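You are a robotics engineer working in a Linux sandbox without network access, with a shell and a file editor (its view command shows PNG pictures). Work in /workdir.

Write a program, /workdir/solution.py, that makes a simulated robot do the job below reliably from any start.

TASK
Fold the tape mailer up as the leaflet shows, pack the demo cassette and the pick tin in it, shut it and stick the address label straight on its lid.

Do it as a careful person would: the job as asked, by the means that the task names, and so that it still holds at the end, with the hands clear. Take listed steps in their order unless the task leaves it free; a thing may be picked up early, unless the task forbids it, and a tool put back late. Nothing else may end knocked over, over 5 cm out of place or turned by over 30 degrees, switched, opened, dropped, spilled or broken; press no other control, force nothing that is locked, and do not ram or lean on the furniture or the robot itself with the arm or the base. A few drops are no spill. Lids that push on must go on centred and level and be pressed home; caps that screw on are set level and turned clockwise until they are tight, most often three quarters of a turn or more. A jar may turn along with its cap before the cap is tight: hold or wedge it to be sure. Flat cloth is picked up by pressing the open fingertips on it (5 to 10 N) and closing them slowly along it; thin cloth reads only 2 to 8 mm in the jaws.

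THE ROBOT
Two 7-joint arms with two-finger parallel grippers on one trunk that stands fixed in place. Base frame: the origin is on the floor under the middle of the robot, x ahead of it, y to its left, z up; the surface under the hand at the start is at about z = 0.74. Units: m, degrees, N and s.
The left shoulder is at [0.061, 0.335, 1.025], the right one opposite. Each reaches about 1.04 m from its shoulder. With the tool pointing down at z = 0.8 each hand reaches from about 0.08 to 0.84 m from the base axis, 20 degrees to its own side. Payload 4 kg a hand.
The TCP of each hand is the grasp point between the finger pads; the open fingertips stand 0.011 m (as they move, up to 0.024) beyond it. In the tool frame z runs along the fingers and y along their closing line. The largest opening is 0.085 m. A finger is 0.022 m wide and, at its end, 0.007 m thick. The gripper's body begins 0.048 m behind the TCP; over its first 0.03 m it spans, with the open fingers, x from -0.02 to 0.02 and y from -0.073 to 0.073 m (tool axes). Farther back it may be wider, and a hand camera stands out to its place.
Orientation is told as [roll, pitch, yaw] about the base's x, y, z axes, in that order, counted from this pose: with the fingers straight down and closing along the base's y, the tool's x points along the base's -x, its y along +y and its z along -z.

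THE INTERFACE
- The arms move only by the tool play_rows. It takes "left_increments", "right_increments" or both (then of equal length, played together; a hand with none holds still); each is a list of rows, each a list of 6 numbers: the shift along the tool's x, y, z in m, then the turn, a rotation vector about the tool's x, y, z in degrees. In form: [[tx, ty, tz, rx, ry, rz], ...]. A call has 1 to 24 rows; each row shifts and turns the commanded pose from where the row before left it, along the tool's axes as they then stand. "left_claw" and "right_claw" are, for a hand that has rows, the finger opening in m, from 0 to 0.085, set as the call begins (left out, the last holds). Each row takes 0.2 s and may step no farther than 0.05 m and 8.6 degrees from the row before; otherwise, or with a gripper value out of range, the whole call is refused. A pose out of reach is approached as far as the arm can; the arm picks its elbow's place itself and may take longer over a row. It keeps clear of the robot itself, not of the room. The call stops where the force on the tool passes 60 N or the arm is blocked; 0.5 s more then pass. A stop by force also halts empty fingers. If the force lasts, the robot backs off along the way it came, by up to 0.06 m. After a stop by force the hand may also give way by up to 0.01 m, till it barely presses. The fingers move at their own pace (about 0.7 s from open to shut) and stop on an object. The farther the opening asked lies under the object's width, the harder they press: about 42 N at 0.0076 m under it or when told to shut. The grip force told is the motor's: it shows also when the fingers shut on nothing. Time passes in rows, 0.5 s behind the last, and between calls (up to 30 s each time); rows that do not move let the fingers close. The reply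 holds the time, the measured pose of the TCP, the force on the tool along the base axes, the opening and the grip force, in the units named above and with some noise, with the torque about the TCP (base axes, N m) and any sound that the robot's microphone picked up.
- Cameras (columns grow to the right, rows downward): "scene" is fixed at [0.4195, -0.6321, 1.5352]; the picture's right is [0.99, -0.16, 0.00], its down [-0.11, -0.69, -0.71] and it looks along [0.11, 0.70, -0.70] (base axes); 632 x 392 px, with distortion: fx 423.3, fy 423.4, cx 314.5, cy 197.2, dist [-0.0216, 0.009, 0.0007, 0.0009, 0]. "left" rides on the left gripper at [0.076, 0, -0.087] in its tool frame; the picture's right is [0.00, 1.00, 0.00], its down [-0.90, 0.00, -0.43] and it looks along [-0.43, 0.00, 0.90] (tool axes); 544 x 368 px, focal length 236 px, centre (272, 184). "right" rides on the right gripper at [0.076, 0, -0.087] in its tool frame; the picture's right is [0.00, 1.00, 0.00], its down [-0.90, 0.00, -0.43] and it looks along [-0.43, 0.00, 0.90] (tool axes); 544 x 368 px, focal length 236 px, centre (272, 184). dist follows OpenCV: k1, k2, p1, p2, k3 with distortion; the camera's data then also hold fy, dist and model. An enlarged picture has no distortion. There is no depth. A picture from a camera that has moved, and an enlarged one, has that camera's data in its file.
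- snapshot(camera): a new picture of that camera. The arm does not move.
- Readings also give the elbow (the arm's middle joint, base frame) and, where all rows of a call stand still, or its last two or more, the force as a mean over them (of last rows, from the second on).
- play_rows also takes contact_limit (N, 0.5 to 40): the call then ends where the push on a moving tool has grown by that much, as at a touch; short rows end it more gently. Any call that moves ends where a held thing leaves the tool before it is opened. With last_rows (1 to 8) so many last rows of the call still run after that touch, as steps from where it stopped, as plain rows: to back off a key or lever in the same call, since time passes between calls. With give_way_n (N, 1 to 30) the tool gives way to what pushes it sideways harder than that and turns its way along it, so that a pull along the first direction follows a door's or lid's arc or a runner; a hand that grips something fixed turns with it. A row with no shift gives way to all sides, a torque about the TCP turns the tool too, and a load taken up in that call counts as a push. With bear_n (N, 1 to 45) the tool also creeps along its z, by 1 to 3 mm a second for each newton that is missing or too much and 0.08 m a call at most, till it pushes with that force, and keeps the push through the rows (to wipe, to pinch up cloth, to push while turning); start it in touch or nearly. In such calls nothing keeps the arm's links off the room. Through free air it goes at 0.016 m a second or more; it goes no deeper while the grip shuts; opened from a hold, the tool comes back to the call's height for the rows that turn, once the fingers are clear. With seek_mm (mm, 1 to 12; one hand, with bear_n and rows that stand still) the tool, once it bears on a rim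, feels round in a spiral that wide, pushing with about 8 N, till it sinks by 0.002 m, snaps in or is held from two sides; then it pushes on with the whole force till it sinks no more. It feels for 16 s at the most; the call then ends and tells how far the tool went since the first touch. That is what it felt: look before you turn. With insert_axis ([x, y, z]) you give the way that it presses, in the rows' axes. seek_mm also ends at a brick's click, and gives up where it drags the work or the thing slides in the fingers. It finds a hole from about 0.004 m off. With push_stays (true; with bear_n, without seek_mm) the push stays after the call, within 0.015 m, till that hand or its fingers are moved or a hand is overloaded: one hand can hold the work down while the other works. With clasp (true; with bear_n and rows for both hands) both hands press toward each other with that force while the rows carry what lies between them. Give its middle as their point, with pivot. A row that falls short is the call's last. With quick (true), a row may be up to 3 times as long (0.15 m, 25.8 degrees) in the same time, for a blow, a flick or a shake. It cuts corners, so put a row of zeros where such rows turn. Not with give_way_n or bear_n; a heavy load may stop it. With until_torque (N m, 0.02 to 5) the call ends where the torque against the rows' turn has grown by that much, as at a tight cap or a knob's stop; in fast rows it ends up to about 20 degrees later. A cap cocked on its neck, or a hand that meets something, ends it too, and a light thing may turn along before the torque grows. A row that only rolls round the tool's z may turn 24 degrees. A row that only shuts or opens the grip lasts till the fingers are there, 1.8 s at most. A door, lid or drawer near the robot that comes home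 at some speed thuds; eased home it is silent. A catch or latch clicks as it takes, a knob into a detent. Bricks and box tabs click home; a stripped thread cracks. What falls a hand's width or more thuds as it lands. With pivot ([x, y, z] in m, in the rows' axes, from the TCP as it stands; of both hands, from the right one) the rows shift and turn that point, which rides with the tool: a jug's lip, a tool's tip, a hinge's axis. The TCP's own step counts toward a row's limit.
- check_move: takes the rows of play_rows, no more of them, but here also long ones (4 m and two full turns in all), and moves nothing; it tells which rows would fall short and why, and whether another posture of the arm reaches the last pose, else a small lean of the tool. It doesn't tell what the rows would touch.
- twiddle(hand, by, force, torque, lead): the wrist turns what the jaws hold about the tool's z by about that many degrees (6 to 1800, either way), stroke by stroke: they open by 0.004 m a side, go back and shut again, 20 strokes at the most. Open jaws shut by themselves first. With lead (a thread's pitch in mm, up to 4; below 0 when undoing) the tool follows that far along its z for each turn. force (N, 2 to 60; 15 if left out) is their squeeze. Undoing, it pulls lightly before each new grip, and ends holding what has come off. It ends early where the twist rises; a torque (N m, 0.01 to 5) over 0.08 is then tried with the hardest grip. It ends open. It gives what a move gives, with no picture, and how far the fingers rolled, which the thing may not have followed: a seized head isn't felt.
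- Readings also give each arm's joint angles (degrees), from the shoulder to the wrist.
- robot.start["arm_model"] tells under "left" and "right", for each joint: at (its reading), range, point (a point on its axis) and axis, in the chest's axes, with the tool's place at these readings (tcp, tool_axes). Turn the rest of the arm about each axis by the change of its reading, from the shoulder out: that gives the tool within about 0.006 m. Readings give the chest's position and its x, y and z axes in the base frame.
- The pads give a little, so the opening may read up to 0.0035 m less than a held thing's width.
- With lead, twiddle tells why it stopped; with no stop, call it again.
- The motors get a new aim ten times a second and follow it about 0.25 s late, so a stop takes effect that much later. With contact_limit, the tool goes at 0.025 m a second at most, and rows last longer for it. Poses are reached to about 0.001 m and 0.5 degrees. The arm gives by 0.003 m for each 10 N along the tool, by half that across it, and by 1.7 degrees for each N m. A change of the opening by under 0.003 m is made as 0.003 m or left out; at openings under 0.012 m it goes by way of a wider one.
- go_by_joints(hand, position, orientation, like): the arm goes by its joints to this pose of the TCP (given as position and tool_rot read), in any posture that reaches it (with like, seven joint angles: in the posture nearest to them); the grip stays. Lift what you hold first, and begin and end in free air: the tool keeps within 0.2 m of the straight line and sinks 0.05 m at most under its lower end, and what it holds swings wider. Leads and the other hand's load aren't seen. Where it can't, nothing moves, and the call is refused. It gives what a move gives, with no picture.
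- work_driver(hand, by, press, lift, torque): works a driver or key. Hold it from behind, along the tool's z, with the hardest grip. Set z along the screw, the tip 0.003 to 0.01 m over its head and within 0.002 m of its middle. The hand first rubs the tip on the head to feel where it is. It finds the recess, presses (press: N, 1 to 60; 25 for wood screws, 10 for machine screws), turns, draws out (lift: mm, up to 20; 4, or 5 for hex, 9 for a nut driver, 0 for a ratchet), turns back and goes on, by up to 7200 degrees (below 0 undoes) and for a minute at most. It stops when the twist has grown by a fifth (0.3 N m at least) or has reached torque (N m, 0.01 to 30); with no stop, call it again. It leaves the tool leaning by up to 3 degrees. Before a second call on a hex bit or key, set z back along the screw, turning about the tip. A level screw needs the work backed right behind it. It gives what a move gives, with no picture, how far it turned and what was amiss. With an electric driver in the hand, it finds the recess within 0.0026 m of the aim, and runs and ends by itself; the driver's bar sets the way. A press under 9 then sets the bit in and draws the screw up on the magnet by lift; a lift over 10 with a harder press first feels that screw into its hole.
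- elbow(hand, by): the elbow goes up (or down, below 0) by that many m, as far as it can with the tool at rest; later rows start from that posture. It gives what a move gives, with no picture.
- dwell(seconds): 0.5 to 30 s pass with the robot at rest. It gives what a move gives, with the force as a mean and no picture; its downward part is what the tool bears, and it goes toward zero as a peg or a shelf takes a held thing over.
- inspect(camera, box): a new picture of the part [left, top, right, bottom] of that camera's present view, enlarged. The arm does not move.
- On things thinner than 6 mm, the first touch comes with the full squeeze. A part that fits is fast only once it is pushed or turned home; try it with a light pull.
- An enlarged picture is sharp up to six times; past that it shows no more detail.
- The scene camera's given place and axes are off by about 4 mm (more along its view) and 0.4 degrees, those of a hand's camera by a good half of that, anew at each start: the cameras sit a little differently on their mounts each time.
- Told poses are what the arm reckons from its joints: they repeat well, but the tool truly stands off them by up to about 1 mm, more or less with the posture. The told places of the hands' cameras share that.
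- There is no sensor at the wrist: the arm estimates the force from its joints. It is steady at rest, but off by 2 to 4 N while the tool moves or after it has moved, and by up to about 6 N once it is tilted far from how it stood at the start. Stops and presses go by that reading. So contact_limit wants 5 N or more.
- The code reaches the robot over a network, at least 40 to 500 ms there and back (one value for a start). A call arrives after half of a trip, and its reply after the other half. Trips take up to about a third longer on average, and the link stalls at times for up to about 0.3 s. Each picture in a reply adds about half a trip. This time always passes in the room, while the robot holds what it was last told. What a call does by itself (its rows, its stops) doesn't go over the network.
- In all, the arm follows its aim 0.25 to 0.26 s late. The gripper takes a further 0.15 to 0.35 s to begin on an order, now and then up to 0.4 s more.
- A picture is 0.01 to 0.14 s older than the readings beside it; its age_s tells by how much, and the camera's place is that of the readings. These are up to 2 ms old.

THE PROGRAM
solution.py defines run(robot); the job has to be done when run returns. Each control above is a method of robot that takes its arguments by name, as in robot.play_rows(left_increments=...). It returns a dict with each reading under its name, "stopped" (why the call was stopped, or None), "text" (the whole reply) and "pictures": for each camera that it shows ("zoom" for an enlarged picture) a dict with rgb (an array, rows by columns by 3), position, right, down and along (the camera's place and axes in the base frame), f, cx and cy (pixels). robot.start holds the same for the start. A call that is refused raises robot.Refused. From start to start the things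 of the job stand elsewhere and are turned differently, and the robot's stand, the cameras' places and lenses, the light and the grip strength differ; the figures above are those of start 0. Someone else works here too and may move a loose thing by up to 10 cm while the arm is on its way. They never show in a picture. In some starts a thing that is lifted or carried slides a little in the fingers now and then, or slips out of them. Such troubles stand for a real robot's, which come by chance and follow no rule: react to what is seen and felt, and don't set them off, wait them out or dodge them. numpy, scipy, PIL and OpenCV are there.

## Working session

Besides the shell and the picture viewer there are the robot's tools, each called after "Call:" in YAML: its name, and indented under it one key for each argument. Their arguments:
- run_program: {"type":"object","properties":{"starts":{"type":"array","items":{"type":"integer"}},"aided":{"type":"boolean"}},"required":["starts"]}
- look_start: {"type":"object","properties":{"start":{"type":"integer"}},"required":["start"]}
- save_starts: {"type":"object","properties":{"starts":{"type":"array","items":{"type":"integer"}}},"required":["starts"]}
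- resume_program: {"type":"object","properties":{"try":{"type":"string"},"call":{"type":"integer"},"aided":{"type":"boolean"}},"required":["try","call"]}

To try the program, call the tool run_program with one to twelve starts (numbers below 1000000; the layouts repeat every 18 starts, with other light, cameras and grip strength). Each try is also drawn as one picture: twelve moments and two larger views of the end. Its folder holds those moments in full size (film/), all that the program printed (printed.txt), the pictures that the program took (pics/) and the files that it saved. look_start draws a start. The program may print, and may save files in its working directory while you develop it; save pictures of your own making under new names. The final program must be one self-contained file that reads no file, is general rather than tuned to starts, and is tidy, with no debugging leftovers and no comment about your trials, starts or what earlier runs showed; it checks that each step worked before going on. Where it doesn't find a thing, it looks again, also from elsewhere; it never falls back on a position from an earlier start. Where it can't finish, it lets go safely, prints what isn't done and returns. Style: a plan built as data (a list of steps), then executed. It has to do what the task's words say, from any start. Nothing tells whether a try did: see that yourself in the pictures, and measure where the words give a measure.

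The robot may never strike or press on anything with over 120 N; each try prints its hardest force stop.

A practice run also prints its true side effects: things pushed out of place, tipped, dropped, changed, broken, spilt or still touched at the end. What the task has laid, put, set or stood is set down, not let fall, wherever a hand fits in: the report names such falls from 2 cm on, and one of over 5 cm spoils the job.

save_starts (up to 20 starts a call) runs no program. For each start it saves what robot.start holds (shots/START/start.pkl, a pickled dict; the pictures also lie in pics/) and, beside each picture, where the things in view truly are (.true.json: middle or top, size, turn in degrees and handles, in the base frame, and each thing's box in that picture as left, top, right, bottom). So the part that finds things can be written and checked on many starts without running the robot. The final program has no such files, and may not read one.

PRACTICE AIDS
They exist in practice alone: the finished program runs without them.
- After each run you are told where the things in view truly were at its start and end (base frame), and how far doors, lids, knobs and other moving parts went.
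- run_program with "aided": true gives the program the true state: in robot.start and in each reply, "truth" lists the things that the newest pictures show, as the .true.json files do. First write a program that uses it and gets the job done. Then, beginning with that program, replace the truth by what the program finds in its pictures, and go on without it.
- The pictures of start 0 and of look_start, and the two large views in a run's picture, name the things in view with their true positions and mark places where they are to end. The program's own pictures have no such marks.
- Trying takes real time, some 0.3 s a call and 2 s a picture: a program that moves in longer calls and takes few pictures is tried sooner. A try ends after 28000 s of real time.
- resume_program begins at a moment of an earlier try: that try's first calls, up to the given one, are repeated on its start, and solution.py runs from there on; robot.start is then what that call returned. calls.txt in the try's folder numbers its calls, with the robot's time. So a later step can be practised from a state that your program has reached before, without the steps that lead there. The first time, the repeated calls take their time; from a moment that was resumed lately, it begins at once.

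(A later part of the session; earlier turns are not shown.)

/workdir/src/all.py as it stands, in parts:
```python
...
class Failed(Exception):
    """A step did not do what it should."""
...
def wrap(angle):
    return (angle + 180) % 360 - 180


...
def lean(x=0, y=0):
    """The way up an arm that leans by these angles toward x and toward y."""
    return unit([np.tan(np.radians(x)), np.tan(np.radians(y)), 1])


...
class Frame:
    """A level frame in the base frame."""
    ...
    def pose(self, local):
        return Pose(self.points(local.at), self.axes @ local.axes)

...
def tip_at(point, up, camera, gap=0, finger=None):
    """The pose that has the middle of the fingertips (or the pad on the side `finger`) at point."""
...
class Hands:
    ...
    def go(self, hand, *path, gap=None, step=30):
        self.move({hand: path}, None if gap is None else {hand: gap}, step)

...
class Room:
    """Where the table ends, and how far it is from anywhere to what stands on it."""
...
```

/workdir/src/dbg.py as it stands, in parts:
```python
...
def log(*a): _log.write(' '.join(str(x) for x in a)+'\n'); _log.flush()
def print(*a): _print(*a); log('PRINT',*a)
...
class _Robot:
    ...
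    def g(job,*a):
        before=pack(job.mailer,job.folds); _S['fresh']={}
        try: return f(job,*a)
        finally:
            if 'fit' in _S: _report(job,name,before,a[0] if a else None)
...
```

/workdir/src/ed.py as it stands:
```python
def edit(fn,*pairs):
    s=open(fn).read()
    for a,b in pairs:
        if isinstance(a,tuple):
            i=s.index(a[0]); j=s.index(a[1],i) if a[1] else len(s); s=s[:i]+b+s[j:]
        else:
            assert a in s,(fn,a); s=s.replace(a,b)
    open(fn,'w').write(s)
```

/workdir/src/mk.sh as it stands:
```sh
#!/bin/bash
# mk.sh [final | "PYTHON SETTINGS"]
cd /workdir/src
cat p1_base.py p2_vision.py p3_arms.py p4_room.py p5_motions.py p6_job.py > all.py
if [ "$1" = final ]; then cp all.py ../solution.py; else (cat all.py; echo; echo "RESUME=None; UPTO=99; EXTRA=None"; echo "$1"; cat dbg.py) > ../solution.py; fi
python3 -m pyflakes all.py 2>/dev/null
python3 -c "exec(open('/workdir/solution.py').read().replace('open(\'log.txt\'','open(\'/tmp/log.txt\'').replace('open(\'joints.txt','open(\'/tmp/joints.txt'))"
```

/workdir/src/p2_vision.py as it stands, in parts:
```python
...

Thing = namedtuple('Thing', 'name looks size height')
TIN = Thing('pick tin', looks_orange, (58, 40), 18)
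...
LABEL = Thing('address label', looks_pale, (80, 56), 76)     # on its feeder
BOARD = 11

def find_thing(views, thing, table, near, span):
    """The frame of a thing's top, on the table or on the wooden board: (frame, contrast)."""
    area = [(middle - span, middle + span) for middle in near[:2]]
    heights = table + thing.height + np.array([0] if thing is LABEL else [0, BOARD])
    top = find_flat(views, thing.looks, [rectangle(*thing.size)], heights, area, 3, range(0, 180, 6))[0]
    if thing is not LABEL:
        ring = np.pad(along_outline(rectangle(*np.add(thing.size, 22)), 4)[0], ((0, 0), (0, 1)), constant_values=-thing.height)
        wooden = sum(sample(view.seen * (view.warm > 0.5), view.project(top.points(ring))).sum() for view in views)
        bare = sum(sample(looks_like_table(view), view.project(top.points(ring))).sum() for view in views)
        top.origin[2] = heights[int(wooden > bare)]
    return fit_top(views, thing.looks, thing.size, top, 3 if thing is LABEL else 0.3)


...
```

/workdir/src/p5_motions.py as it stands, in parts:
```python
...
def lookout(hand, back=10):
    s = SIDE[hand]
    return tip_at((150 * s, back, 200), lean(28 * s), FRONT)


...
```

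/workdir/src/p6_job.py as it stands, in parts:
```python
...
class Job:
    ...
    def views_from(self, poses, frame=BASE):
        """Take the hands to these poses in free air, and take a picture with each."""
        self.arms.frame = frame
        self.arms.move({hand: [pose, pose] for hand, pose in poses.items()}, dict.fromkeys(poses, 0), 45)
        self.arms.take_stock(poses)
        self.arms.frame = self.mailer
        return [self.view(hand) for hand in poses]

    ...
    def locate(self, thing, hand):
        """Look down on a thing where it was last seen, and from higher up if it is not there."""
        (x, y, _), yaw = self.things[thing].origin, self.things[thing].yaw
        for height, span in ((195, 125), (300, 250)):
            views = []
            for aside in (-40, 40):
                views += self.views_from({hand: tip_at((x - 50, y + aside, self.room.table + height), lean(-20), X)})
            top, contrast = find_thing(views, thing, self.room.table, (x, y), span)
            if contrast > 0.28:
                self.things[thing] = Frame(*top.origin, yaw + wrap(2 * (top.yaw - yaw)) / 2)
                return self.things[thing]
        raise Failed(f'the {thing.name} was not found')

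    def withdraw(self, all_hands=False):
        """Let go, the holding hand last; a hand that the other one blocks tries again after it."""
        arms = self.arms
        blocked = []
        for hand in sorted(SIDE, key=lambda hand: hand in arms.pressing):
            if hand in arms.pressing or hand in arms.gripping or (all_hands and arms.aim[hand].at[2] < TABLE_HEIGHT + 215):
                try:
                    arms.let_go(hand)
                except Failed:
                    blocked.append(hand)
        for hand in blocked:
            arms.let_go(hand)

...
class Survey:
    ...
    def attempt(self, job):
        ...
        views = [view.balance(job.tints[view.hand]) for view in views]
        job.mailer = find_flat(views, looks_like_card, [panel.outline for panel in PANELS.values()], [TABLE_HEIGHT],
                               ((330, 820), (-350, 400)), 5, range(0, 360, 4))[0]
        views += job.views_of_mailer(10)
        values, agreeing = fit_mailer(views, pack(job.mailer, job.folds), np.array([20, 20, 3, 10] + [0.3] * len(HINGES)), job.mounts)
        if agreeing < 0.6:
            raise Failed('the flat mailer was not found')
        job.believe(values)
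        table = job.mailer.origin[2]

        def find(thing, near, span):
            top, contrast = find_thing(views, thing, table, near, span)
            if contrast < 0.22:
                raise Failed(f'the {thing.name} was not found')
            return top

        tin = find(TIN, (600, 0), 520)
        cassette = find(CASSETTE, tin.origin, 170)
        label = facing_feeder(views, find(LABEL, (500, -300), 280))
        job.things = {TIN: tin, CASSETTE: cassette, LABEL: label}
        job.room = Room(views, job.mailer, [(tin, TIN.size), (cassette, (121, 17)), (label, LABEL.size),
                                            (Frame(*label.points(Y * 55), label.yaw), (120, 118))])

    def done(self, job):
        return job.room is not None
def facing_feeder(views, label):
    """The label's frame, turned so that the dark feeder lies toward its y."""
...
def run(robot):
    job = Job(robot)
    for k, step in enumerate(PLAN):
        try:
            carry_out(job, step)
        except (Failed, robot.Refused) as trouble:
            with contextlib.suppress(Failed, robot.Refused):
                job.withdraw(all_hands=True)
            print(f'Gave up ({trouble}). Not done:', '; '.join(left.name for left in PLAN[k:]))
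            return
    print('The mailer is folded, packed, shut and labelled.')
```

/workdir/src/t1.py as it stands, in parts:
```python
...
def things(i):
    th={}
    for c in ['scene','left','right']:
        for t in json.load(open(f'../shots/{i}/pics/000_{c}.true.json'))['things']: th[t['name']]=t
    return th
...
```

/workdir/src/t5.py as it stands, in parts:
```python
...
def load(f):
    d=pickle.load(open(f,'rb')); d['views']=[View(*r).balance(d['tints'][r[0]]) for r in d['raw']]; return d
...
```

Call:
save_starts:
  starts: [110,111,112,113,114,115,116,117,118,119,120,121,122,123,124,125,126,127,128,129]

```text
shots/110: start.pkl, pics/000_scene.true.json, pics/000_right.true.json, pics/000_left.true.json
shots/111: start.pkl, pics/000_scene.true.json, pics/000_right.true.json, pics/000_left.true.json
shots/112: start.pkl, pics/000_scene.true.json, pics/000_right.true.json, pics/000_left.true.json
shots/113: start.pkl, pics/000_scene.true.json, pics/000_right.true.json, pics/000_left.true.json
shots/114: start.pkl, pics/000_scene.true.json, pics/000_right.true.json, pics/000_left.true.json
shots/115: start.pkl, pics/000_scene.true.json, pics/000_right.true.json, pics/000_left.true.json
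shots/116: start.pkl, pics/000_scene.true.json, pics/000_right.true.json, pics/000_left.true.json
shots/117: start.pkl, pics/000_scene.true.json, pics/000_right.true.json, pics/000_left.true.json
shots/118: start.pkl, pics/000_scene.true.json, pics/000_right.true.json, pics/000_left.true.json
shots/119: start.pkl, pics/000_scene.true.json, pics/000_right.true.json, pics/000_left.true.json
shots/120: start.pkl, pics/000_scene.true.json, pics/000_right.true.json, pics/000_left.true.json
shots/121: start.pkl, pics/000_scene.true.json, pics/000_right.true.json, pics/000_left.true.json
shots/122: start.pkl, pics/000_scene.true.json, pics/000_right.true.json, pics/000_left.true.json
shots/123: start.pkl, pics/000_scene.true.json, pics/000_right.true.json, pics/000_left.true.json
shots/124: start.pkl, pics/000_scene.true.json, pics/000_right.true.json, pics/000_left.true.json
shots/125: start.pkl, pics/000_scene.true.json, pics/000_right.true.json, pics/000_left.true.json
shots/126: start.pkl, pics/000_scene.true.json, pics/000_right.true.json, pics/000_left.true.json
shots/127: start.pkl, pics/000_scene.true.json, pics/000_right.true.json, pics/000_left.true.json
shots/128: start.pkl, pics/000_scene.true.json, pics/000_right.true.json, pics/000_left.true.json
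shots/129: start.pkl, pics/000_scene.true.json, pics/000_right.true.json, pics/000_left.true.json
```

Call:
save_starts:
  starts: [130,131,132,133,134,135,136,137,138,139,140,141,142,143,144,145,146,147,148,149]

```text
shots/130: start.pkl, pics/000_scene.true.json, pics/000_right.true.json, pics/000_left.true.json
shots/131: start.pkl, pics/000_scene.true.json, pics/000_right.true.json, pics/000_left.true.json
shots/132: start.pkl, pics/000_scene.true.json, pics/000_right.true.json, pics/000_left.true.json
shots/133: start.pkl, pics/000_scene.true.json, pics/000_right.true.json, pics/000_left.true.json
shots/134: start.pkl, pics/000_scene.true.json, pics/000_right.true.json, pics/000_left.true.json
shots/135: start.pkl, pics/000_scene.true.json, pics/000_right.true.json, pics/000_left.true.json
shots/136: start.pkl, pics/000_scene.true.json, pics/000_right.true.json, pics/000_left.true.json
shots/137: start.pkl, pics/000_scene.true.json, pics/000_right.true.json, pics/000_left.true.json
shots/138: start.pkl, pics/000_scene.true.json, pics/000_right.true.json, pics/000_left.true.json
shots/139: start.pkl, pics/000_scene.true.json, pics/000_right.true.json, pics/000_left.true.json
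shots/140: start.pkl, pics/000_scene.true.json, pics/000_right.true.json, pics/000_left.true.json
shots/141: start.pkl, pics/000_scene.true.json, pics/000_right.true.json, pics/000_left.true.json
shots/142: start.pkl, pics/000_scene.true.json, pics/000_right.true.json, pics/000_left.true.json
shots/143: start.pkl, pics/000_scene.true.json, pics/000_right.true.json, pics/000_left.true.json
shots/144: start.pkl, pics/000_scene.true.json, pics/000_right.true.json, pics/000_left.true.json
shots/145: start.pkl, pics/000_scene.true.json, pics/000_right.true.json, pics/000_left.true.json
shots/146: start.pkl, pics/000_scene.true.json, pics/000_right.true.json, pics/000_left.true.json
shots/147: start.pkl, pics/000_scene.true.json, pics/000_right.true.json, pics/000_left.true.json
shots/148: start.pkl, pics/000_scene.true.json, pics/000_right.true.json, pics/000_left.true.json
shots/149: start.pkl, pics/000_scene.true.json, pics/000_right.true.json, pics/000_left.true.json
```

Call:
save_starts:
  starts: [150,151,152,153,154,155,156,157,158,159,160,161,162,163,164,165,166,167,168,169]

```text
shots/150: start.pkl, pics/000_scene.true.json, pics/000_right.true.json, pics/000_left.true.json
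shots/151: start.pkl, pics/000_scene.true.json, pics/000_right.true.json, pics/000_left.true.json
shots/152: start.pkl, pics/000_scene.true.json, pics/000_right.true.json, pics/000_left.true.json
shots/153: start.pkl, pics/000_scene.true.json, pics/000_right.true.json, pics/000_left.true.json
shots/154: start.pkl, pics/000_scene.true.json, pics/000_right.true.json, pics/000_left.true.json
shots/155: start.pkl, pics/000_scene.true.json, pics/000_right.true.json, pics/000_left.true.json
shots/156: start.pkl, pics/000_scene.true.json, pics/000_right.true.json, pics/000_left.true.json
shots/157: start.pkl, pics/000_scene.true.json, pics/000_right.true.json, pics/000_left.true.json
shots/158: start.pkl, pics/000_scene.true.json, pics/000_right.true.json, pics/000_left.true.json
shots/159: start.pkl, pics/000_scene.true.json, pics/000_right.true.json, pics/000_left.true.json
shots/160: start.pkl, pics/000_scene.true.json, pics/000_right.true.json, pics/000_left.true.json
shots/161: start.pkl, pics/000_scene.true.json, pics/000_right.true.json, pics/000_left.true.json
shots/162: start.pkl, pics/000_scene.true.json, pics/000_right.true.json, pics/000_left.true.json
shots/163: start.pkl, pics/000_scene.true.json, pics/000_right.true.json, pics/000_left.true.json
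shots/164: start.pkl, pics/000_scene.true.json, pics/000_right.true.json, pics/000_left.true.json
shots/165: start.pkl, pics/000_scene.true.json, pics/000_right.true.json, pics/000_left.true.json
shots/166: start.pkl, pics/000_scene.true.json, pics/000_right.true.json, pics/000_left.true.json
shots/167: start.pkl, pics/000_scene.true.json, pics/000_right.true.json, pics/000_left.true.json
shots/168: start.pkl, pics/000_scene.true.json, pics/000_right.true.json, pics/000_left.true.json
shots/169: start.pkl, pics/000_scene.true.json, pics/000_right.true.json, pics/000_left.true.json
```

Call:
save_starts:
  starts: [170,171,172,173,174,175,176,177,178,179,180,181,182,183,184,185,186,187,188,189]

```text
shots/170: start.pkl, pics/000_scene.true.json, pics/000_right.true.json, pics/000_left.true.json
shots/171: start.pkl, pics/000_scene.true.json, pics/000_right.true.json, pics/000_left.true.json
shots/172: start.pkl, pics/000_scene.true.json, pics/000_right.true.json, pics/000_left.true.json
shots/173: start.pkl, pics/000_scene.true.json, pics/000_right.true.json, pics/000_left.true.json
shots/174: start.pkl, pics/000_scene.true.json, pics/000_right.true.json, pics/000_left.true.json
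shots/175: start.pkl, pics/000_scene.true.json, pics/000_right.true.json, pics/000_left.true.json
shots/176: start.pkl, pics/000_scene.true.json, pics/000_right.true.json, pics/000_left.true.json
shots/177: start.pkl, pics/000_scene.true.json, pics/000_right.true.json, pics/000_left.true.json
shots/178: start.pkl, pics/000_scene.true.json, pics/000_right.true.json, pics/000_left.true.json
shots/179: start.pkl, pics/000_scene.true.json, pics/000_right.true.json, pics/000_left.true.json
shots/180: start.pkl, pics/000_scene.true.json, pics/000_right.true.json, pics/000_left.true.json
shots/181: start.pkl, pics/000_scene.true.json, pics/000_right.true.json, pics/000_left.true.json
shots/182: start.pkl, pics/000_scene.true.json, pics/000_right.true.json, pics/000_left.true.json
shots/183: start.pkl, pics/000_scene.true.json, pics/000_right.true.json, pics/000_left.true.json
shots/184: start.pkl, pics/000_scene.true.json, pics/000_right.true.json, pics/000_left.true.json
shots/185: start.pkl, pics/000_scene.true.json, pics/000_right.true.json, pics/000_left.true.json
shots/186: start.pkl, pics/000_scene.true.json, pics/000_right.true.json, pics/000_left.true.json
shots/187: start.pkl, pics/000_scene.true.json, pics/000_right.true.json, pics/000_left.true.json
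shots/188: start.pkl, pics/000_scene.true.json, pics/000_right.true.json, pics/000_left.true.json
shots/189: start.pkl, pics/000_scene.true.json, pics/000_right.true.json, pics/000_left.true.json
```

```bash
cd /workdir/src; cat > t29.py <<'E'
# light of saved starts
import pickle,glob,numpy as np,cv2,os
rows=[]
for f in glob.glob('/workdir/shots/*/start.pkl'):
    n=int(f.split('/')[3]); d=pickle.load(open(f,'rb')); r=[n]
    for h in('left','right'):
        im=d['pictures'][h]['rgb'].astype(float)[:250]; g=im.reshape(-1,3); ok=g.min(1)>50; g=g[ok]
        t=np.log(g[:,0]/g[:,2]); lo,hi=np.percentile(t,[10,35]); tb=np.median(g[(t>=lo)&(t<=hi)],0)
        hp=im[:,:,1]-cv2.GaussianBlur(im[:,:,1],(0,0),1.5)
        r+=[tb.mean(),100*np.log(tb[0]/tb[2]),100*(g[:,0]>245).mean(),np.median(abs(hp))*10]
    rows.append(r)
rows=np.array(rows); np.set_printoptions(precision=0,suppress=True,linewidth=150)
for name,k in(('Lbright',1),('Ltint',2),('Lsat',3),('Lnoise',4),('Rbright',5),('Rtint',6),('Rsat',7),('Rnoise',8)):
    o=rows[np.argsort(rows[:,k])]; print(name,' '.join('%d:%.0f'%(r[0],r[k]) for r in o[:6]),'...',' '.join('%d:%.0f'%(r[0],r[k]) for r in o[-8:]), 'median %.0f'%np.median(rows[:,k]))
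print(rows[np.isin(rows[:,0],[63,44,46,55])], len(rows))
E
python3 t29.py
```

```text
Lbright 188:115 156:123 174:125 139:125 4:125 177:128 ... 182:190 150:190 163:192 131:193 162:196 134:199 115:199 138:217 median 154
Ltint 139:-15 169:-13 21:-12 19:-9 111:-9 181:-9 ... 1:10 119:10 125:10 26:10 188:11 3:12 182:13 131:14 median 2
Lsat 174:0 33:0 21:0 27:0 26:0 25:0 ... 150:11 134:13 182:14 16:17 162:18 115:20 131:27 138:32 median 0
Lnoise 33:6 163:6 4:6 13:7 116:7 126:7 ... 2:18 0:18 117:18 111:18 171:19 150:19 121:19 154:20 median 11
Rbright 180:116 149:124 172:128 2:133 33:134 147:136 ... 9:190 115:191 5:191 113:193 114:193 160:193 26:199 129:217 median 163
Rtint 123:-22 149:-12 140:-12 160:-11 130:-10 129:-10 ... 118:9 112:9 20:9 119:10 34:10 8:10 136:11 27:17 median 0
Rsat 33:0 159:0 147:0 2:0 172:0 149:0 ... 189:3 16:3 0:3 129:4 9:4 115:5 26:7 34:7 median 1
Rnoise 3:6 114:6 123:6 159:6 149:6 116:6 ... 165:17 137:17 148:17 5:17 145:18 131:18 167:19 186:19 median 10
[] 116
```

```bash
cd /workdir/src; cat > /tmp/e.py <<'E'
from ed import edit
edit('p2_vision.py',
(("Thing = namedtuple('Thing'","BOARD = 11"),'''Thing = namedtuple('Thing', 'name looks size height contrast')
TIN = Thing('pick tin', looks_orange, (58, 40), 18, 0.38)
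CASSETTE = Thing('cassette', looks_pale, (97, 17), 70, 0.28)       # it is known by the white part of its spine
LABEL = Thing('address label', looks_pale, (80, 56), 76, 0.38)     # on its feeder
'''))
edit('p6_job.py',
(('        (x, y, _), yaw = self.things[thing].origin','    def withdraw'),'''        (x, y, _), yaw, table = self.things[thing].origin, self.things[thing].yaw, self.mailer.origin[2]
        for height, span in ((195, 125), (300, 250)):
            views = []
            for aside in (-40, 40):
                views += self.views_from({hand: tip_at((x - 50, y + aside, table + height), lean(-20), X)})
            top, contrast = find_thing(views, thing, table, (x, y), span)
            if contrast > thing.contrast:
                self.things[thing] = Frame(*top.origin, yaw + wrap(2 * (top.yaw - yaw)) / 2)
                return self.things[thing]
        raise Failed(f'the {thing.name} was not found')

'''),
(('''        table = job.mailer.origin[2]

        def find(''','        job.room = Room('),'''
        def find(thing, near, span):
            top, contrast = find_thing(views, thing, job.mailer.origin[2], near, span)
            job.things[thing] = top
            if contrast < thing.contrast:
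                hand = 'left' if top.origin[1] > 0 else 'right'
                top = job.locate(thing, hand)
                job.arms.go(hand, Frame(*job.mailer.origin, 90).pose(lookout(hand)))
            return top

        tin = find(TIN, (600, 0), 520)
        cassette = find(CASSETTE, tin.origin, 170)
        label = job.things[LABEL] = facing_feeder(views, find(LABEL, (500, -300), 280))
'''),
('''    print('The mailer is folded, packed, shut and labelled.')''','''    sprung = [hinge for hinge in ('lid', 'left outer wall', 'right outer wall') if job.folds[hinge] < 78]
    print(f'Not done, for it sprang open again: {", ".join(sprung)}' if sprung else 'The mailer is folded, packed, shut and labelled.')'''))
E
PYTHONPATH=. python3 /tmp/e.py; grep -h "find#.*label" /workdir/runs/09[47]*/log.txt | awk '{print $4}' | sort | head -5; grep -h "find#.*cassette" /workdir/runs/09[47]*/log.txt | awk '{print $3}' | sort | head -12 | xargs;  grep -h "^  look" /workdir/runs/097*/log.txt | tail -3; cat t26.py
```

```text
0.57
0.62
0.63
0.65
0.68
0.32 0.36 0.44 0.51 0.54 0.57 0.57 0.58 0.59 0.60 0.60 0.62
  look#36 c403 q0.91 (496 -37 98) err [-0.9  0.1] -0.1 front=89/? back=90/? tuck=63/63 RbackE=84/89 Rtop=90/83 Rinner=91/96 Rwing=91/85
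  look#38 c428 q0.92 (495 -35 99) err [-1.1  0.7] -0.3 front=89/? back=92/? lid=90/? tuck=86/? LfrontE=85/89 Ltop=90/95 Linner=91/85 RbackE=84/89 Rtop=90/83 Rinner=91/97
  look#41 c456 q0.98 (496 -35 99) err [-1.4  0.5] -0.2 front=89/? back=92/? LfrontE=85/89 Ltop=90/94 Linner=91/86 RbackE=85/89 Rtop=90/82 Rinner=91/97
import sys,pickle
exec(open('/workdir/src/all.py').read())
rows=[]
for run in sys.argv[1:]:
    d=pickle.load(open('/workdir/runs/%s/look004.pkl'%run,'rb'))
    mt=pickle.load(open('/workdir/runs/%s/state01.pkl'%run,'rb'))['mounts']; views=[View(r[0],r[1],mt[r[0]],r[3]).balance(d['tints'][r[0]]) for r in d['raw']]
    xs,ys=np.arange(1000,330,-2.),np.arange(760,0,-2.); z=769
    S=from_above(views,[v.seen for v in views],xs,ys,z)
    im=np.stack([from_above(views,[v.colours[k]*v.seen for v in views],xs,ys,z).sum(0)/np.maximum(S.sum(0),.1) for k in(2,1,0)],-1)
    E=from_above(views,[looks_orange(v) for v in views],xs,ys,z)
    ev=E.sum(0)/np.maximum(S.sum(0),1)
    O=from_above(views,[v.orange*v.seen for v in views],xs,ys,z).sum(0)/np.maximum(S.sum(0),.1)
    g=lambda a:np.repeat(np.clip(a,0,255)[...,None],3,2)
    rows.append(np.hstack([im,g(ev*127+128),g(O*90),g(S.sum(0)*30)]))
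cv2.imwrite('/tmp/a.png',np.vstack(rows).astype(np.uint8))
```

View /workdir/shots/138/pics/000_scene.png

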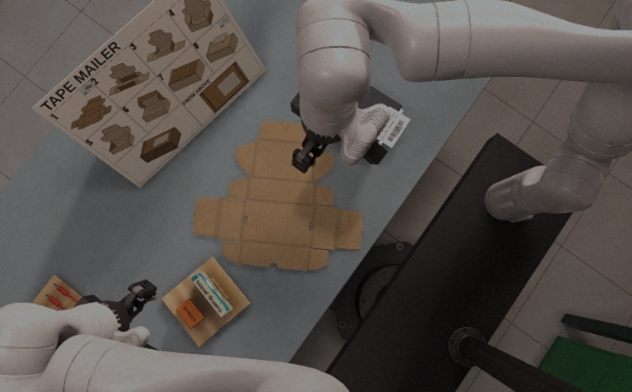

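```bash
cd /workdir; python3 - <<'E'
import json,glob
for n in (138,131,115,162):
    d=json.load(open(f'shots/{n}/pics/000_scene.true.json'))
    d=d if isinstance(d,list) else d.get('things',d)
    for t in d:
        if 'foot_top_z' in t and not t['name'].startswith('tape'): print(n,t['name'],t['centre'],t.get('size'),t['foot_top_z'])
E
grep -H "find#.*cassette 0\.[34]" /workdir/runs/09[47]*/log.txt
```

```text
138 demo cassette [0.48, 0.243, 0.786] [0.109, 0.017, 0.07] [0.751, 0.821]
138 pick tin [0.496, 0.311, 0.76] [0.058, 0.04, 0.018] [0.751, 0.769]
138 address label [0.378, -0.294, 0.816] [0.08, 0.056, 0.0] [0.815, 0.816]
138 order board [0.487, 0.273, 0.751] [0.14, 0.15, 0.023] [0.74, 0.763]
138 small lead board [0.67, 0.523, 0.744] [0.174, 0.28, 0.008] [0.74, 0.748]
138 label feeder [0.433, -0.291, 0.777] [0.12, 0.118, 0.075] [0.74, 0.815]
131 demo cassette [0.524, 0.427, 0.786] [0.109, 0.017, 0.07] [0.751, 0.821]
131 pick tin [0.461, 0.457, 0.76] [0.058, 0.04, 0.018] [0.751, 0.769]
131 address label [0.522, -0.27, 0.816] [0.08, 0.056, 0.0] [0.815, 0.816]
131 order board [0.497, 0.44, 0.751] [0.14, 0.15, 0.023] [0.74, 0.763]
115 demo cassette [0.459, 0.407, 0.786] [0.109, 0.017, 0.07] [0.751, 0.822]
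115 pick tin [0.528, 0.419, 0.76] [0.058, 0.04, 0.018] [0.751, 0.77]
115 address label [0.499, -0.192, 0.816] [0.08, 0.056, 0.0] [0.815, 0.816]
115 order board [0.488, 0.412, 0.752] [0.14, 0.15, 0.023] [0.74, 0.764]
162 demo cassette [0.633, 0.389, 0.786] [0.109, 0.017, 0.07] [0.751, 0.821]
162 pick tin [0.587, 0.337, 0.76] [0.058, 0.04, 0.018] [0.751, 0.769]
162 address label [0.499, -0.251, 0.816] [0.08, 0.056, 0.0] [0.815, 0.816]
162 order board [0.613, 0.367, 0.751] [0.14, 0.15, 0.023] [0.74, 0.763]
/workdir/runs/094_start46/log.txt:  find#2 cassette 0.44 [590.2 501.5 821. ] 74 err [ 4.9 -0.9  0. ] -0.8
/workdir/runs/094_start60/log.txt:  find#25 cassette 0.32 [505.2 333.4 822.1] 37 err [ 7.6 -0.3  1.1] -0.8
/workdir/runs/097_start63/log.txt:  find#2 cassette 0.36 [614.4 374.2 821. ] 9 err [39.7 -1.3  0. ] 0.5
```

```bash
cd /workdir/src; cat > /tmp/e.py <<'E'
from ed import edit
edit('p2_vision.py',
("    area = [(middle - span, middle + span) for middle in near[:2]]\n","    area = np.column_stack([np.subtract(near[:2], span), np.add(near[:2], span)])\n"))
edit('p6_job.py',
("find(TIN, (600, 0), 520)","find(TIN, (560, 0), (260, 600))"))
E
PYTHONPATH=. python3 /tmp/e.py; ./mk.sh "UPTO=99"; mkdir -p /tmp/dry; cat REF; head -c 1500 sim.py; (cat REF | tr ' ' '\n' | head -4 | xargs -P 2 -I{} sh -c 'python3 sim.py 0 {} > /tmp/dry/{}.txt 2>&1'); cat dryshow.py; for r in $(cat REF | tr ' ' '\n' | head -4); do tail -n 3 /tmp/dry/$r.txt | cut -c1-300; done
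```

```text
092_start54 089_start37 084_start38 092_start57 089_start40 084_start41 092_start60 093_start61 084_start44 092_start45 092_start46 092_start47 092_start48 084_start49 092_start50 092_start51 093_start52 093_start53
# offline dry run of the plan: ideal outcomes, true kinematics, fine collision model
import sys,pickle,inspect,time,glob
exec(open('/workdir/src/all.py').read())
sys.path.insert(0,'/workdir/dev'); import col
np.set_printoptions(precision=0,suppress=True,linewidth=200)
class Kin:
    def __init__(s,m,chest=(0,0,1.0247)):
        s.at=np.array(m['at']); s.rng=np.array(m['range']); s.pt=np.array(m['point'])+chest; s.ax=np.array([unit(a) for a in m['axis']])
        s.tcp=np.array(m['tcp'])+chest; s.R=Rotation.from_matrix(np.array(m['tool_axes']).T).as_matrix()
    def fk(s,q):
        Rs=Rotation.from_rotvec(s.ax*np.radians(q-s.at)[:,None]).as_matrix()
        R=np.eye(3); t=np.zeros(3); P=[];A=[]
        for i in range(7):
            P.append(R@s.pt[i]+t); A.append(R@s.ax[i]); t=t+R@(s.pt[i]-Rs[i]@s.pt[i]); R=R@Rs[i]
        return R@s.tcp+t,R@s.R,np.array(P),np.array(A)
    def ik(s,p,R,q0,centre=0.15,it=14):
        q=np.array(q0,float); mid=s.rng.mean(1); half=(s.rng[:,1]-s.rng[:,0])/2
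        for i in range(it):
            pc,Rc,P,A=s.fk(q); e=np.r_[p-pc,.3*Rotation.from_matrix(R@Rc.T).as_rotvec()]
            if np.abs(e).max()<3e-4 and i>3: break
            J=np.vstack([np.cross(A,pc-P).T,.3*A.T]); Ji=J.T@np.linalg.inv(J@J.T+1e-4*np.eye(6)); dq=Ji@e
            if i<it-5: dq+=(np.eye(7)-Ji@J)@(-centre*((q-mid)/half)**5)
            dq*=min(1,.3/max(np.abs(dq).max(),1e-9)); q=np.clip(q+np.degrees(dq),s.rng[:,0],s.rng[:,1])
        return q,np.abs(e).max()
def fine(g): rimport re,sys
for r in (sys.argv[1:] or open('/workdir/src/REF').read().split()):
    o=''
    for l in open('/tmp/dry/%s.txt'%r):
        w=l.split()
        if w[0]=='==': o+='L%d %s e%s:'%(int(r.split('start')[1])%18,r,w[-1][:3]); continue
        if w[0]=='calls': continue
        if not w[0].isdigit(): o+=' !!'+l.strip()[:150]; continue
        t=re.sub(r'c0\.[0-4]\d ?','',l[3:].strip())
        if t: o+=' [%s]%s'%(w[0],t)
    print(o)
 14 c0.09 
 15 c0.02 near=-4@peel_label:1320 room=-10@peel_label:1322
  calls 295 t 546
 14 c0.07 
 15 c0.04 near=-1@peel_label:1320 room=-14@peel_label:1322
  calls 305 t 568
 14 c0.16 
 15 c0.01 near=-12@peel_label:1320 room=-40@peel_label:1320
  calls 296 t 557
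 14 c0.02 
 15 c0.01 room=-9@peel_label:1322
  calls 295 t 537
```

Call:
run_program:
  starts: [138,131,115,162,129,188,180,139,123,154,182,134]
  aided: true

```text
start 138: the program ran to its end; ended at 573 s after 343 calls; force stops 0; side effects: none; picture: runs/102_start138/film.png
truly, at the start (base frame, m): tape mailer middle [0.462, 0.031, 0.741], turned -149.0 degrees; demo cassette middle [0.48, 0.243, 0.786], turned 166.0 degrees; tape mailer inside top [0.464, 0.027, 0.743], turned -149.0 degrees; pick tin middle [0.496, 0.311, 0.76], turned 166.0 degrees; address label middle [0.378, -0.294, 0.816], turned -87.0 degrees; order board middle [0.487, 0.273, 0.751], turned 166.0 degrees; red synthesizer lead middle [0.646, 0.465, 0.75]; tape mailer left front ear middle [0.51, 0.147, 0.741], turned to -0.0 degrees (shut 90.0, open 0.0); tape mailer left inner wall middle [0.609, 0.119, 0.741], turned to -0.0 degrees (shut 90.0, open 0.0); tape mailer left wall top middle [0.583, 0.104, 0.741], turned to -0.0 degrees (shut 90.0, open 0.0); yellow synthesizer lead middle [0.647, 0.523, 0.75]; tape mailer left outer wall middle [0.557, 0.088, 0.741], turned to -0.0 degrees (shut 90.0, open 0.0); tape mailer right lid wing middle [0.462, -0.147, 0.741], turned to 0.0 degrees (shut 90.0, open 0.0); tape mailer right back ear middle [0.414, -0.086, 0.741], turned to 0.0 degrees (shut 90.0, open 0.0); small lead board middle [0.67, 0.523, 0.744], turned -90.0 degrees; label feeder middle [0.433, -0.291, 0.777], turned -87.0 degrees
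truly, at the end (base frame, m): tape mailer middle [0.458, -0.011, 0.741], turned 90.0 degrees; demo cassette middle [0.448, -0.005, 0.751], turned -90.0 degrees; tape mailer inside top [0.454, -0.011, 0.743], turned 90.0 degrees; pick tin middle [0.496, 0.311, 0.76], turned 166.0 degrees; address label middle [0.378, -0.294, 0.816], turned -87.0 degrees; tape mailer left lid wing middle [0.407, -0.103, 0.844], turned to 0.8 degrees (shut 90.0, open 0.0); tape mailer right lid wing middle [0.407, 0.081, 0.844], turned to 1.2 degrees (shut 90.0, open 0.0); tape mailer tuck flap middle [0.412, -0.011, 0.914], turned to 19.2 degrees (shut 90.0, open 0.0); tape mailer left wall top middle [0.458, -0.091, 0.797], turned to 86.6 degrees (shut 90.0, open 0.0); tape mailer right wall top middle [0.458, 0.069, 0.796], turned to 91.1 degrees (shut 90.0, open 0.0); tape mailer lid middle [0.407, -0.011, 0.844], turned to -1.4 degrees (shut 90.0, open 0.0); tape mailer left outer wall middle [0.458, -0.095, 0.769], turned to 89.5 degrees (shut 90.0, open 0.0); tape mailer right outer wall middle [0.458, 0.072, 0.769], turned to 89.5 degrees (shut 90.0, open 0.0); tape mailer left inner wall middle [0.458, -0.087, 0.77], turned to 92.6 degrees (shut 90.0, open 0.0); tape mailer right inner wall middle [0.458, 0.065, 0.77], turned to 88.1 degrees (shut 90.0, open 0.0); tape mailer right front ear middle [0.486, 0.069, 0.768], turned to 89.4 degrees (shut 90.0, open 0.0)
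truly, parts that move: tape mailer left front ear turns from 90 (shut) to 0 (open) degrees: -0 at the start, -27.2 to 157.2 on the way, 89.4 at the end; tape mailer left inner wall turns from 90 (shut) to 0 (open) degrees: -0 at the start, -0 to 136.9 on the way, 92.6 at the end; tape mailer left wall top turns from 90 (shut) to 0 (open) degrees: -0 at the start, -0 to 88.3 on the way, 86.6 at the end; tape mailer left outer wall turns from 90 (shut) to 0 (open) degrees: -0 at the start, -0.3 to 90.5 on the way, 89.5 at the end; tape mailer right lid wing turns from 90 (shut) to 0 (open) degrees: 0 at the start, 0 to 1.5 on the way, 1.2 at the end; tape mailer right back ear turns from 90 (shut) to 0 (open) degrees: 0 at the start, -24.6 to 152.2 on the way, 89.4 at the end; tape mailer front wall turns from 90 (shut) to 0 (open) degrees: 0 at the start, 0 to 146.1 on the way, 89.4 at the end; tape mailer tuck flap turns from 90 (shut) to 0 (open) degrees: -0 at the start, -0 to 79.6 on the way, 19.2 at the end
pack the pick tin: the pick tin was not found
pack the pick tin: the pick tin was not found
pack the pick tin: the pick tin was not found
Gave up (it did not work in 3 attempts). Not done: pack the pick tin; turn the left wing in; turn the right wing in; bend the tuck flap; shut the lid; stick the label on

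start 131: the program ran to its end; ended at 750 s after 453 calls; force stops 0; side effects: none; picture: runs/102_start131/film.png
truly, at the start (base frame, m): tape mailer middle [0.489, 0.198, 0.741], turned -128.0 degrees; demo cassette middle [0.524, 0.427, 0.786], turned -116.0 degrees; tape mailer inside top [0.492, 0.196, 0.743], turned -128.0 degrees; pick tin middle [0.461, 0.457, 0.76], turned -116.0 degrees; address label middle [0.522, -0.27, 0.816], turned -59.0 degrees; order board middle [0.497, 0.44, 0.751], turned -116.0 degrees; tape mailer right inner wall middle [0.383, 0.063, 0.741], turned to -0.0 degrees (shut 90.0, open 0.0); tape mailer left front ear middle [0.493, 0.324, 0.741], turned to -0.0 degrees (shut 90.0, open 0.0); tape mailer right wall top middle [0.401, 0.087, 0.741], turned to -0.0 degrees (shut 90.0, open 0.0); tape mailer right outer wall middle [0.42, 0.111, 0.741], turned to -0.0 degrees (shut 90.0, open 0.0); tape mailer right back ear middle [0.485, 0.072, 0.741], turned to 0.0 degrees (shut 90.0, open 0.0); tape mailer left inner wall middle [0.596, 0.333, 0.741], turned to -0.0 degrees (shut 90.0, open 0.0); tape mailer left wall top middle [0.577, 0.31, 0.741], turned to -0.0 degrees (shut 90.0, open 0.0); tape mailer right front ear middle [0.368, 0.165, 0.741], turned to -0.0 degrees (shut 90.0, open 0.0); tape mailer left outer wall middle [0.558, 0.285, 0.741], turned to -0.0 degrees (shut 90.0, open 0.0); tape mailer front wall middle [0.429, 0.245, 0.741], turned to 0.0 degrees (shut 90.0, open 0.0)
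truly, at the end (base frame, m): address label middle [0.505, 0.07, 0.796], turned -82.0 degrees; tape mailer right wall top middle [0.496, 0.13, 0.796], turned to 92.1 degrees (shut 90.0, open 0.0); tape mailer left wall top middle [0.521, -0.028, 0.796], turned to 90.8 degrees (shut 90.0, open 0.0); tape mailer right lid wing middle [0.496, 0.123, 0.774], turned to 88.9 degrees (shut 90.0, open 0.0); tape mailer right outer wall middle [0.495, 0.134, 0.769], turned to 89.5 degrees (shut 90.0, open 0.0); tape mailer left lid wing middle [0.519, -0.02, 0.774], turned to 88.9 degrees (shut 90.0, open 0.0); tape mailer left outer wall middle [0.522, -0.031, 0.769], turned to 89.5 degrees (shut 90.0, open 0.0); tape mailer right inner wall middle [0.496, 0.127, 0.77], turned to 87.1 degrees (shut 90.0, open 0.0); tape mailer left inner wall middle [0.52, -0.024, 0.77], turned to 88.4 degrees (shut 90.0, open 0.0); label feeder middle [0.569, -0.241, 0.777], turned -59.0 degrees; tape mailer lid middle [0.508, 0.051, 0.794], turned to 91.5 degrees (shut 90.0, open 0.0); tape mailer back wall middle [0.461, 0.044, 0.769], turned to 91.3 degrees (shut 90.0, open 0.0); tape mailer tuck flap middle [0.554, 0.059, 0.768], turned to 88.0 degrees (shut 90.0, open 0.0); tape mailer front wall middle [0.557, 0.059, 0.769], turned to 89.2 degrees (shut 90.0, open 0.0); order board middle [0.497, 0.44, 0.751], turned -116.0 degrees; mailer leaflet middle [0.882, 0.111, 0.873], turned -84.0 degrees
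truly, parts that move: tape mailer right inner wall turns from 90 (shut) to 0 (open) degrees: -0 at the start, -0 to 130.1 on the way, 87.1 at the end; tape mailer left front ear turns from 90 (shut) to 0 (open) degrees: -0 at the start, -27.9 to 159.9 on the way, 89.4 at the end; tape mailer right wall top turns from 90 (shut) to 0 (open) degrees: -0 at the start, -0 to 95.2 on the way, 92.1 at the end; tape mailer right outer wall turns from 90 (shut) to 0 (open) degrees: -0 at the start, -0.2 to 90.5 on the way, 89.5 at the end; tape mailer right back ear turns from 90 (shut) to 0 (open) degrees: 0 at the start, -24.6 to 152.5 on the way, 89.4 at the end; tape mailer left inner wall turns from 90 (shut) to 0 (open) degrees: -0 at the start, -0 to 136.7 on the way, 88.4 at the end; tape mailer left wall top turns from 90 (shut) to 0 (open) degrees: -0 at the start, -0 to 94.9 on the way, 90.8 at the end; tape mailer right front ear turns from 90 (shut) to 0 (open) degrees: -0 at the start, -27.9 to 149.1 on the way, 89.4 at the end
The mailer is folded, packed, shut and labelled.

start 115: the program ran to its end; ended at 863 s after 491 calls; force stops 0; side effects: none; picture: runs/102_start115/film.png
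truly, at the start (base frame, m): tape mailer middle [0.492, 0.166, 0.742], turned -120.0 degrees; demo cassette middle [0.459, 0.407, 0.786], turned 100.0 degrees; tape mailer inside top [0.495, 0.164, 0.743], turned -120.0 degrees; pick tin middle [0.528, 0.419, 0.76], turned 100.0 degrees; address label middle [0.499, -0.192, 0.816], turned -114.0 degrees; order board middle [0.488, 0.412, 0.752], turned 100.0 degrees; tape mailer left front ear middle [0.478, 0.291, 0.742], turned to -0.0 degrees (shut 90.0, open 0.0); tape mailer left inner wall middle [0.578, 0.314, 0.742], turned to -0.0 degrees (shut 90.0, open 0.0); tape mailer left wall top middle [0.563, 0.288, 0.742], turned to -0.0 degrees (shut 90.0, open 0.0); tape mailer left outer wall middle [0.548, 0.262, 0.742], turned to -0.0 degrees (shut 90.0, open 0.0); tape mailer right inner wall middle [0.406, 0.017, 0.742], turned to -0.0 degrees (shut 90.0, open 0.0); tape mailer right wall top middle [0.421, 0.043, 0.742], turned to -0.0 degrees (shut 90.0, open 0.0); tape mailer right outer wall middle [0.436, 0.069, 0.742], turned to -0.0 degrees (shut 90.0, open 0.0); tape mailer front wall middle [0.426, 0.204, 0.742], turned to 0.0 degrees (shut 90.0, open 0.0); tape mailer right back ear middle [0.506, 0.04, 0.742], turned to -0.0 degrees (shut 90.0, open 0.0); tape mailer right front ear middle [0.376, 0.116, 0.742], turned to 0.0 degrees (shut 90.0, open 0.0)
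truly, at the end (base frame, m): address label middle [0.507, 0.07, 0.796], turned -82.0 degrees; tape mailer right wall top middle [0.497, 0.131, 0.796], turned to 91.0 degrees (shut 90.0, open 0.0); tape mailer left wall top middle [0.522, -0.028, 0.796], turned to 93.6 degrees (shut 90.0, open 0.0); tape mailer right lid wing middle [0.498, 0.123, 0.774], turned to 88.9 degrees (shut 90.0, open 0.0); tape mailer right outer wall middle [0.497, 0.134, 0.769], turned to 89.5 degrees (shut 90.0, open 0.0); tape mailer left lid wing middle [0.52, -0.02, 0.774], turned to 88.9 degrees (shut 90.0, open 0.0); tape mailer left outer wall middle [0.523, -0.031, 0.769], turned to 89.5 degrees (shut 90.0, open 0.0); tape mailer right inner wall middle [0.498, 0.127, 0.77], turned to 88.2 degrees (shut 90.0, open 0.0); tape mailer left inner wall middle [0.522, -0.024, 0.769], turned to 85.6 degrees (shut 90.0, open 0.0); label feeder middle [0.549, -0.215, 0.777], turned -114.0 degrees; tape mailer lid middle [0.509, 0.051, 0.794], turned to 91.5 degrees (shut 90.0, open 0.0); tape mailer back wall middle [0.462, 0.044, 0.769], turned to 91.3 degrees (shut 90.0, open 0.0); tape mailer tuck flap middle [0.556, 0.059, 0.768], turned to 88.0 degrees (shut 90.0, open 0.0); tape mailer front wall middle [0.559, 0.059, 0.769], turned to 89.2 degrees (shut 90.0, open 0.0); order board middle [0.487, 0.411, 0.751], turned 99.0 degrees; mailer leaflet middle [0.86, 0.178, 0.873], turned -76.0 degrees
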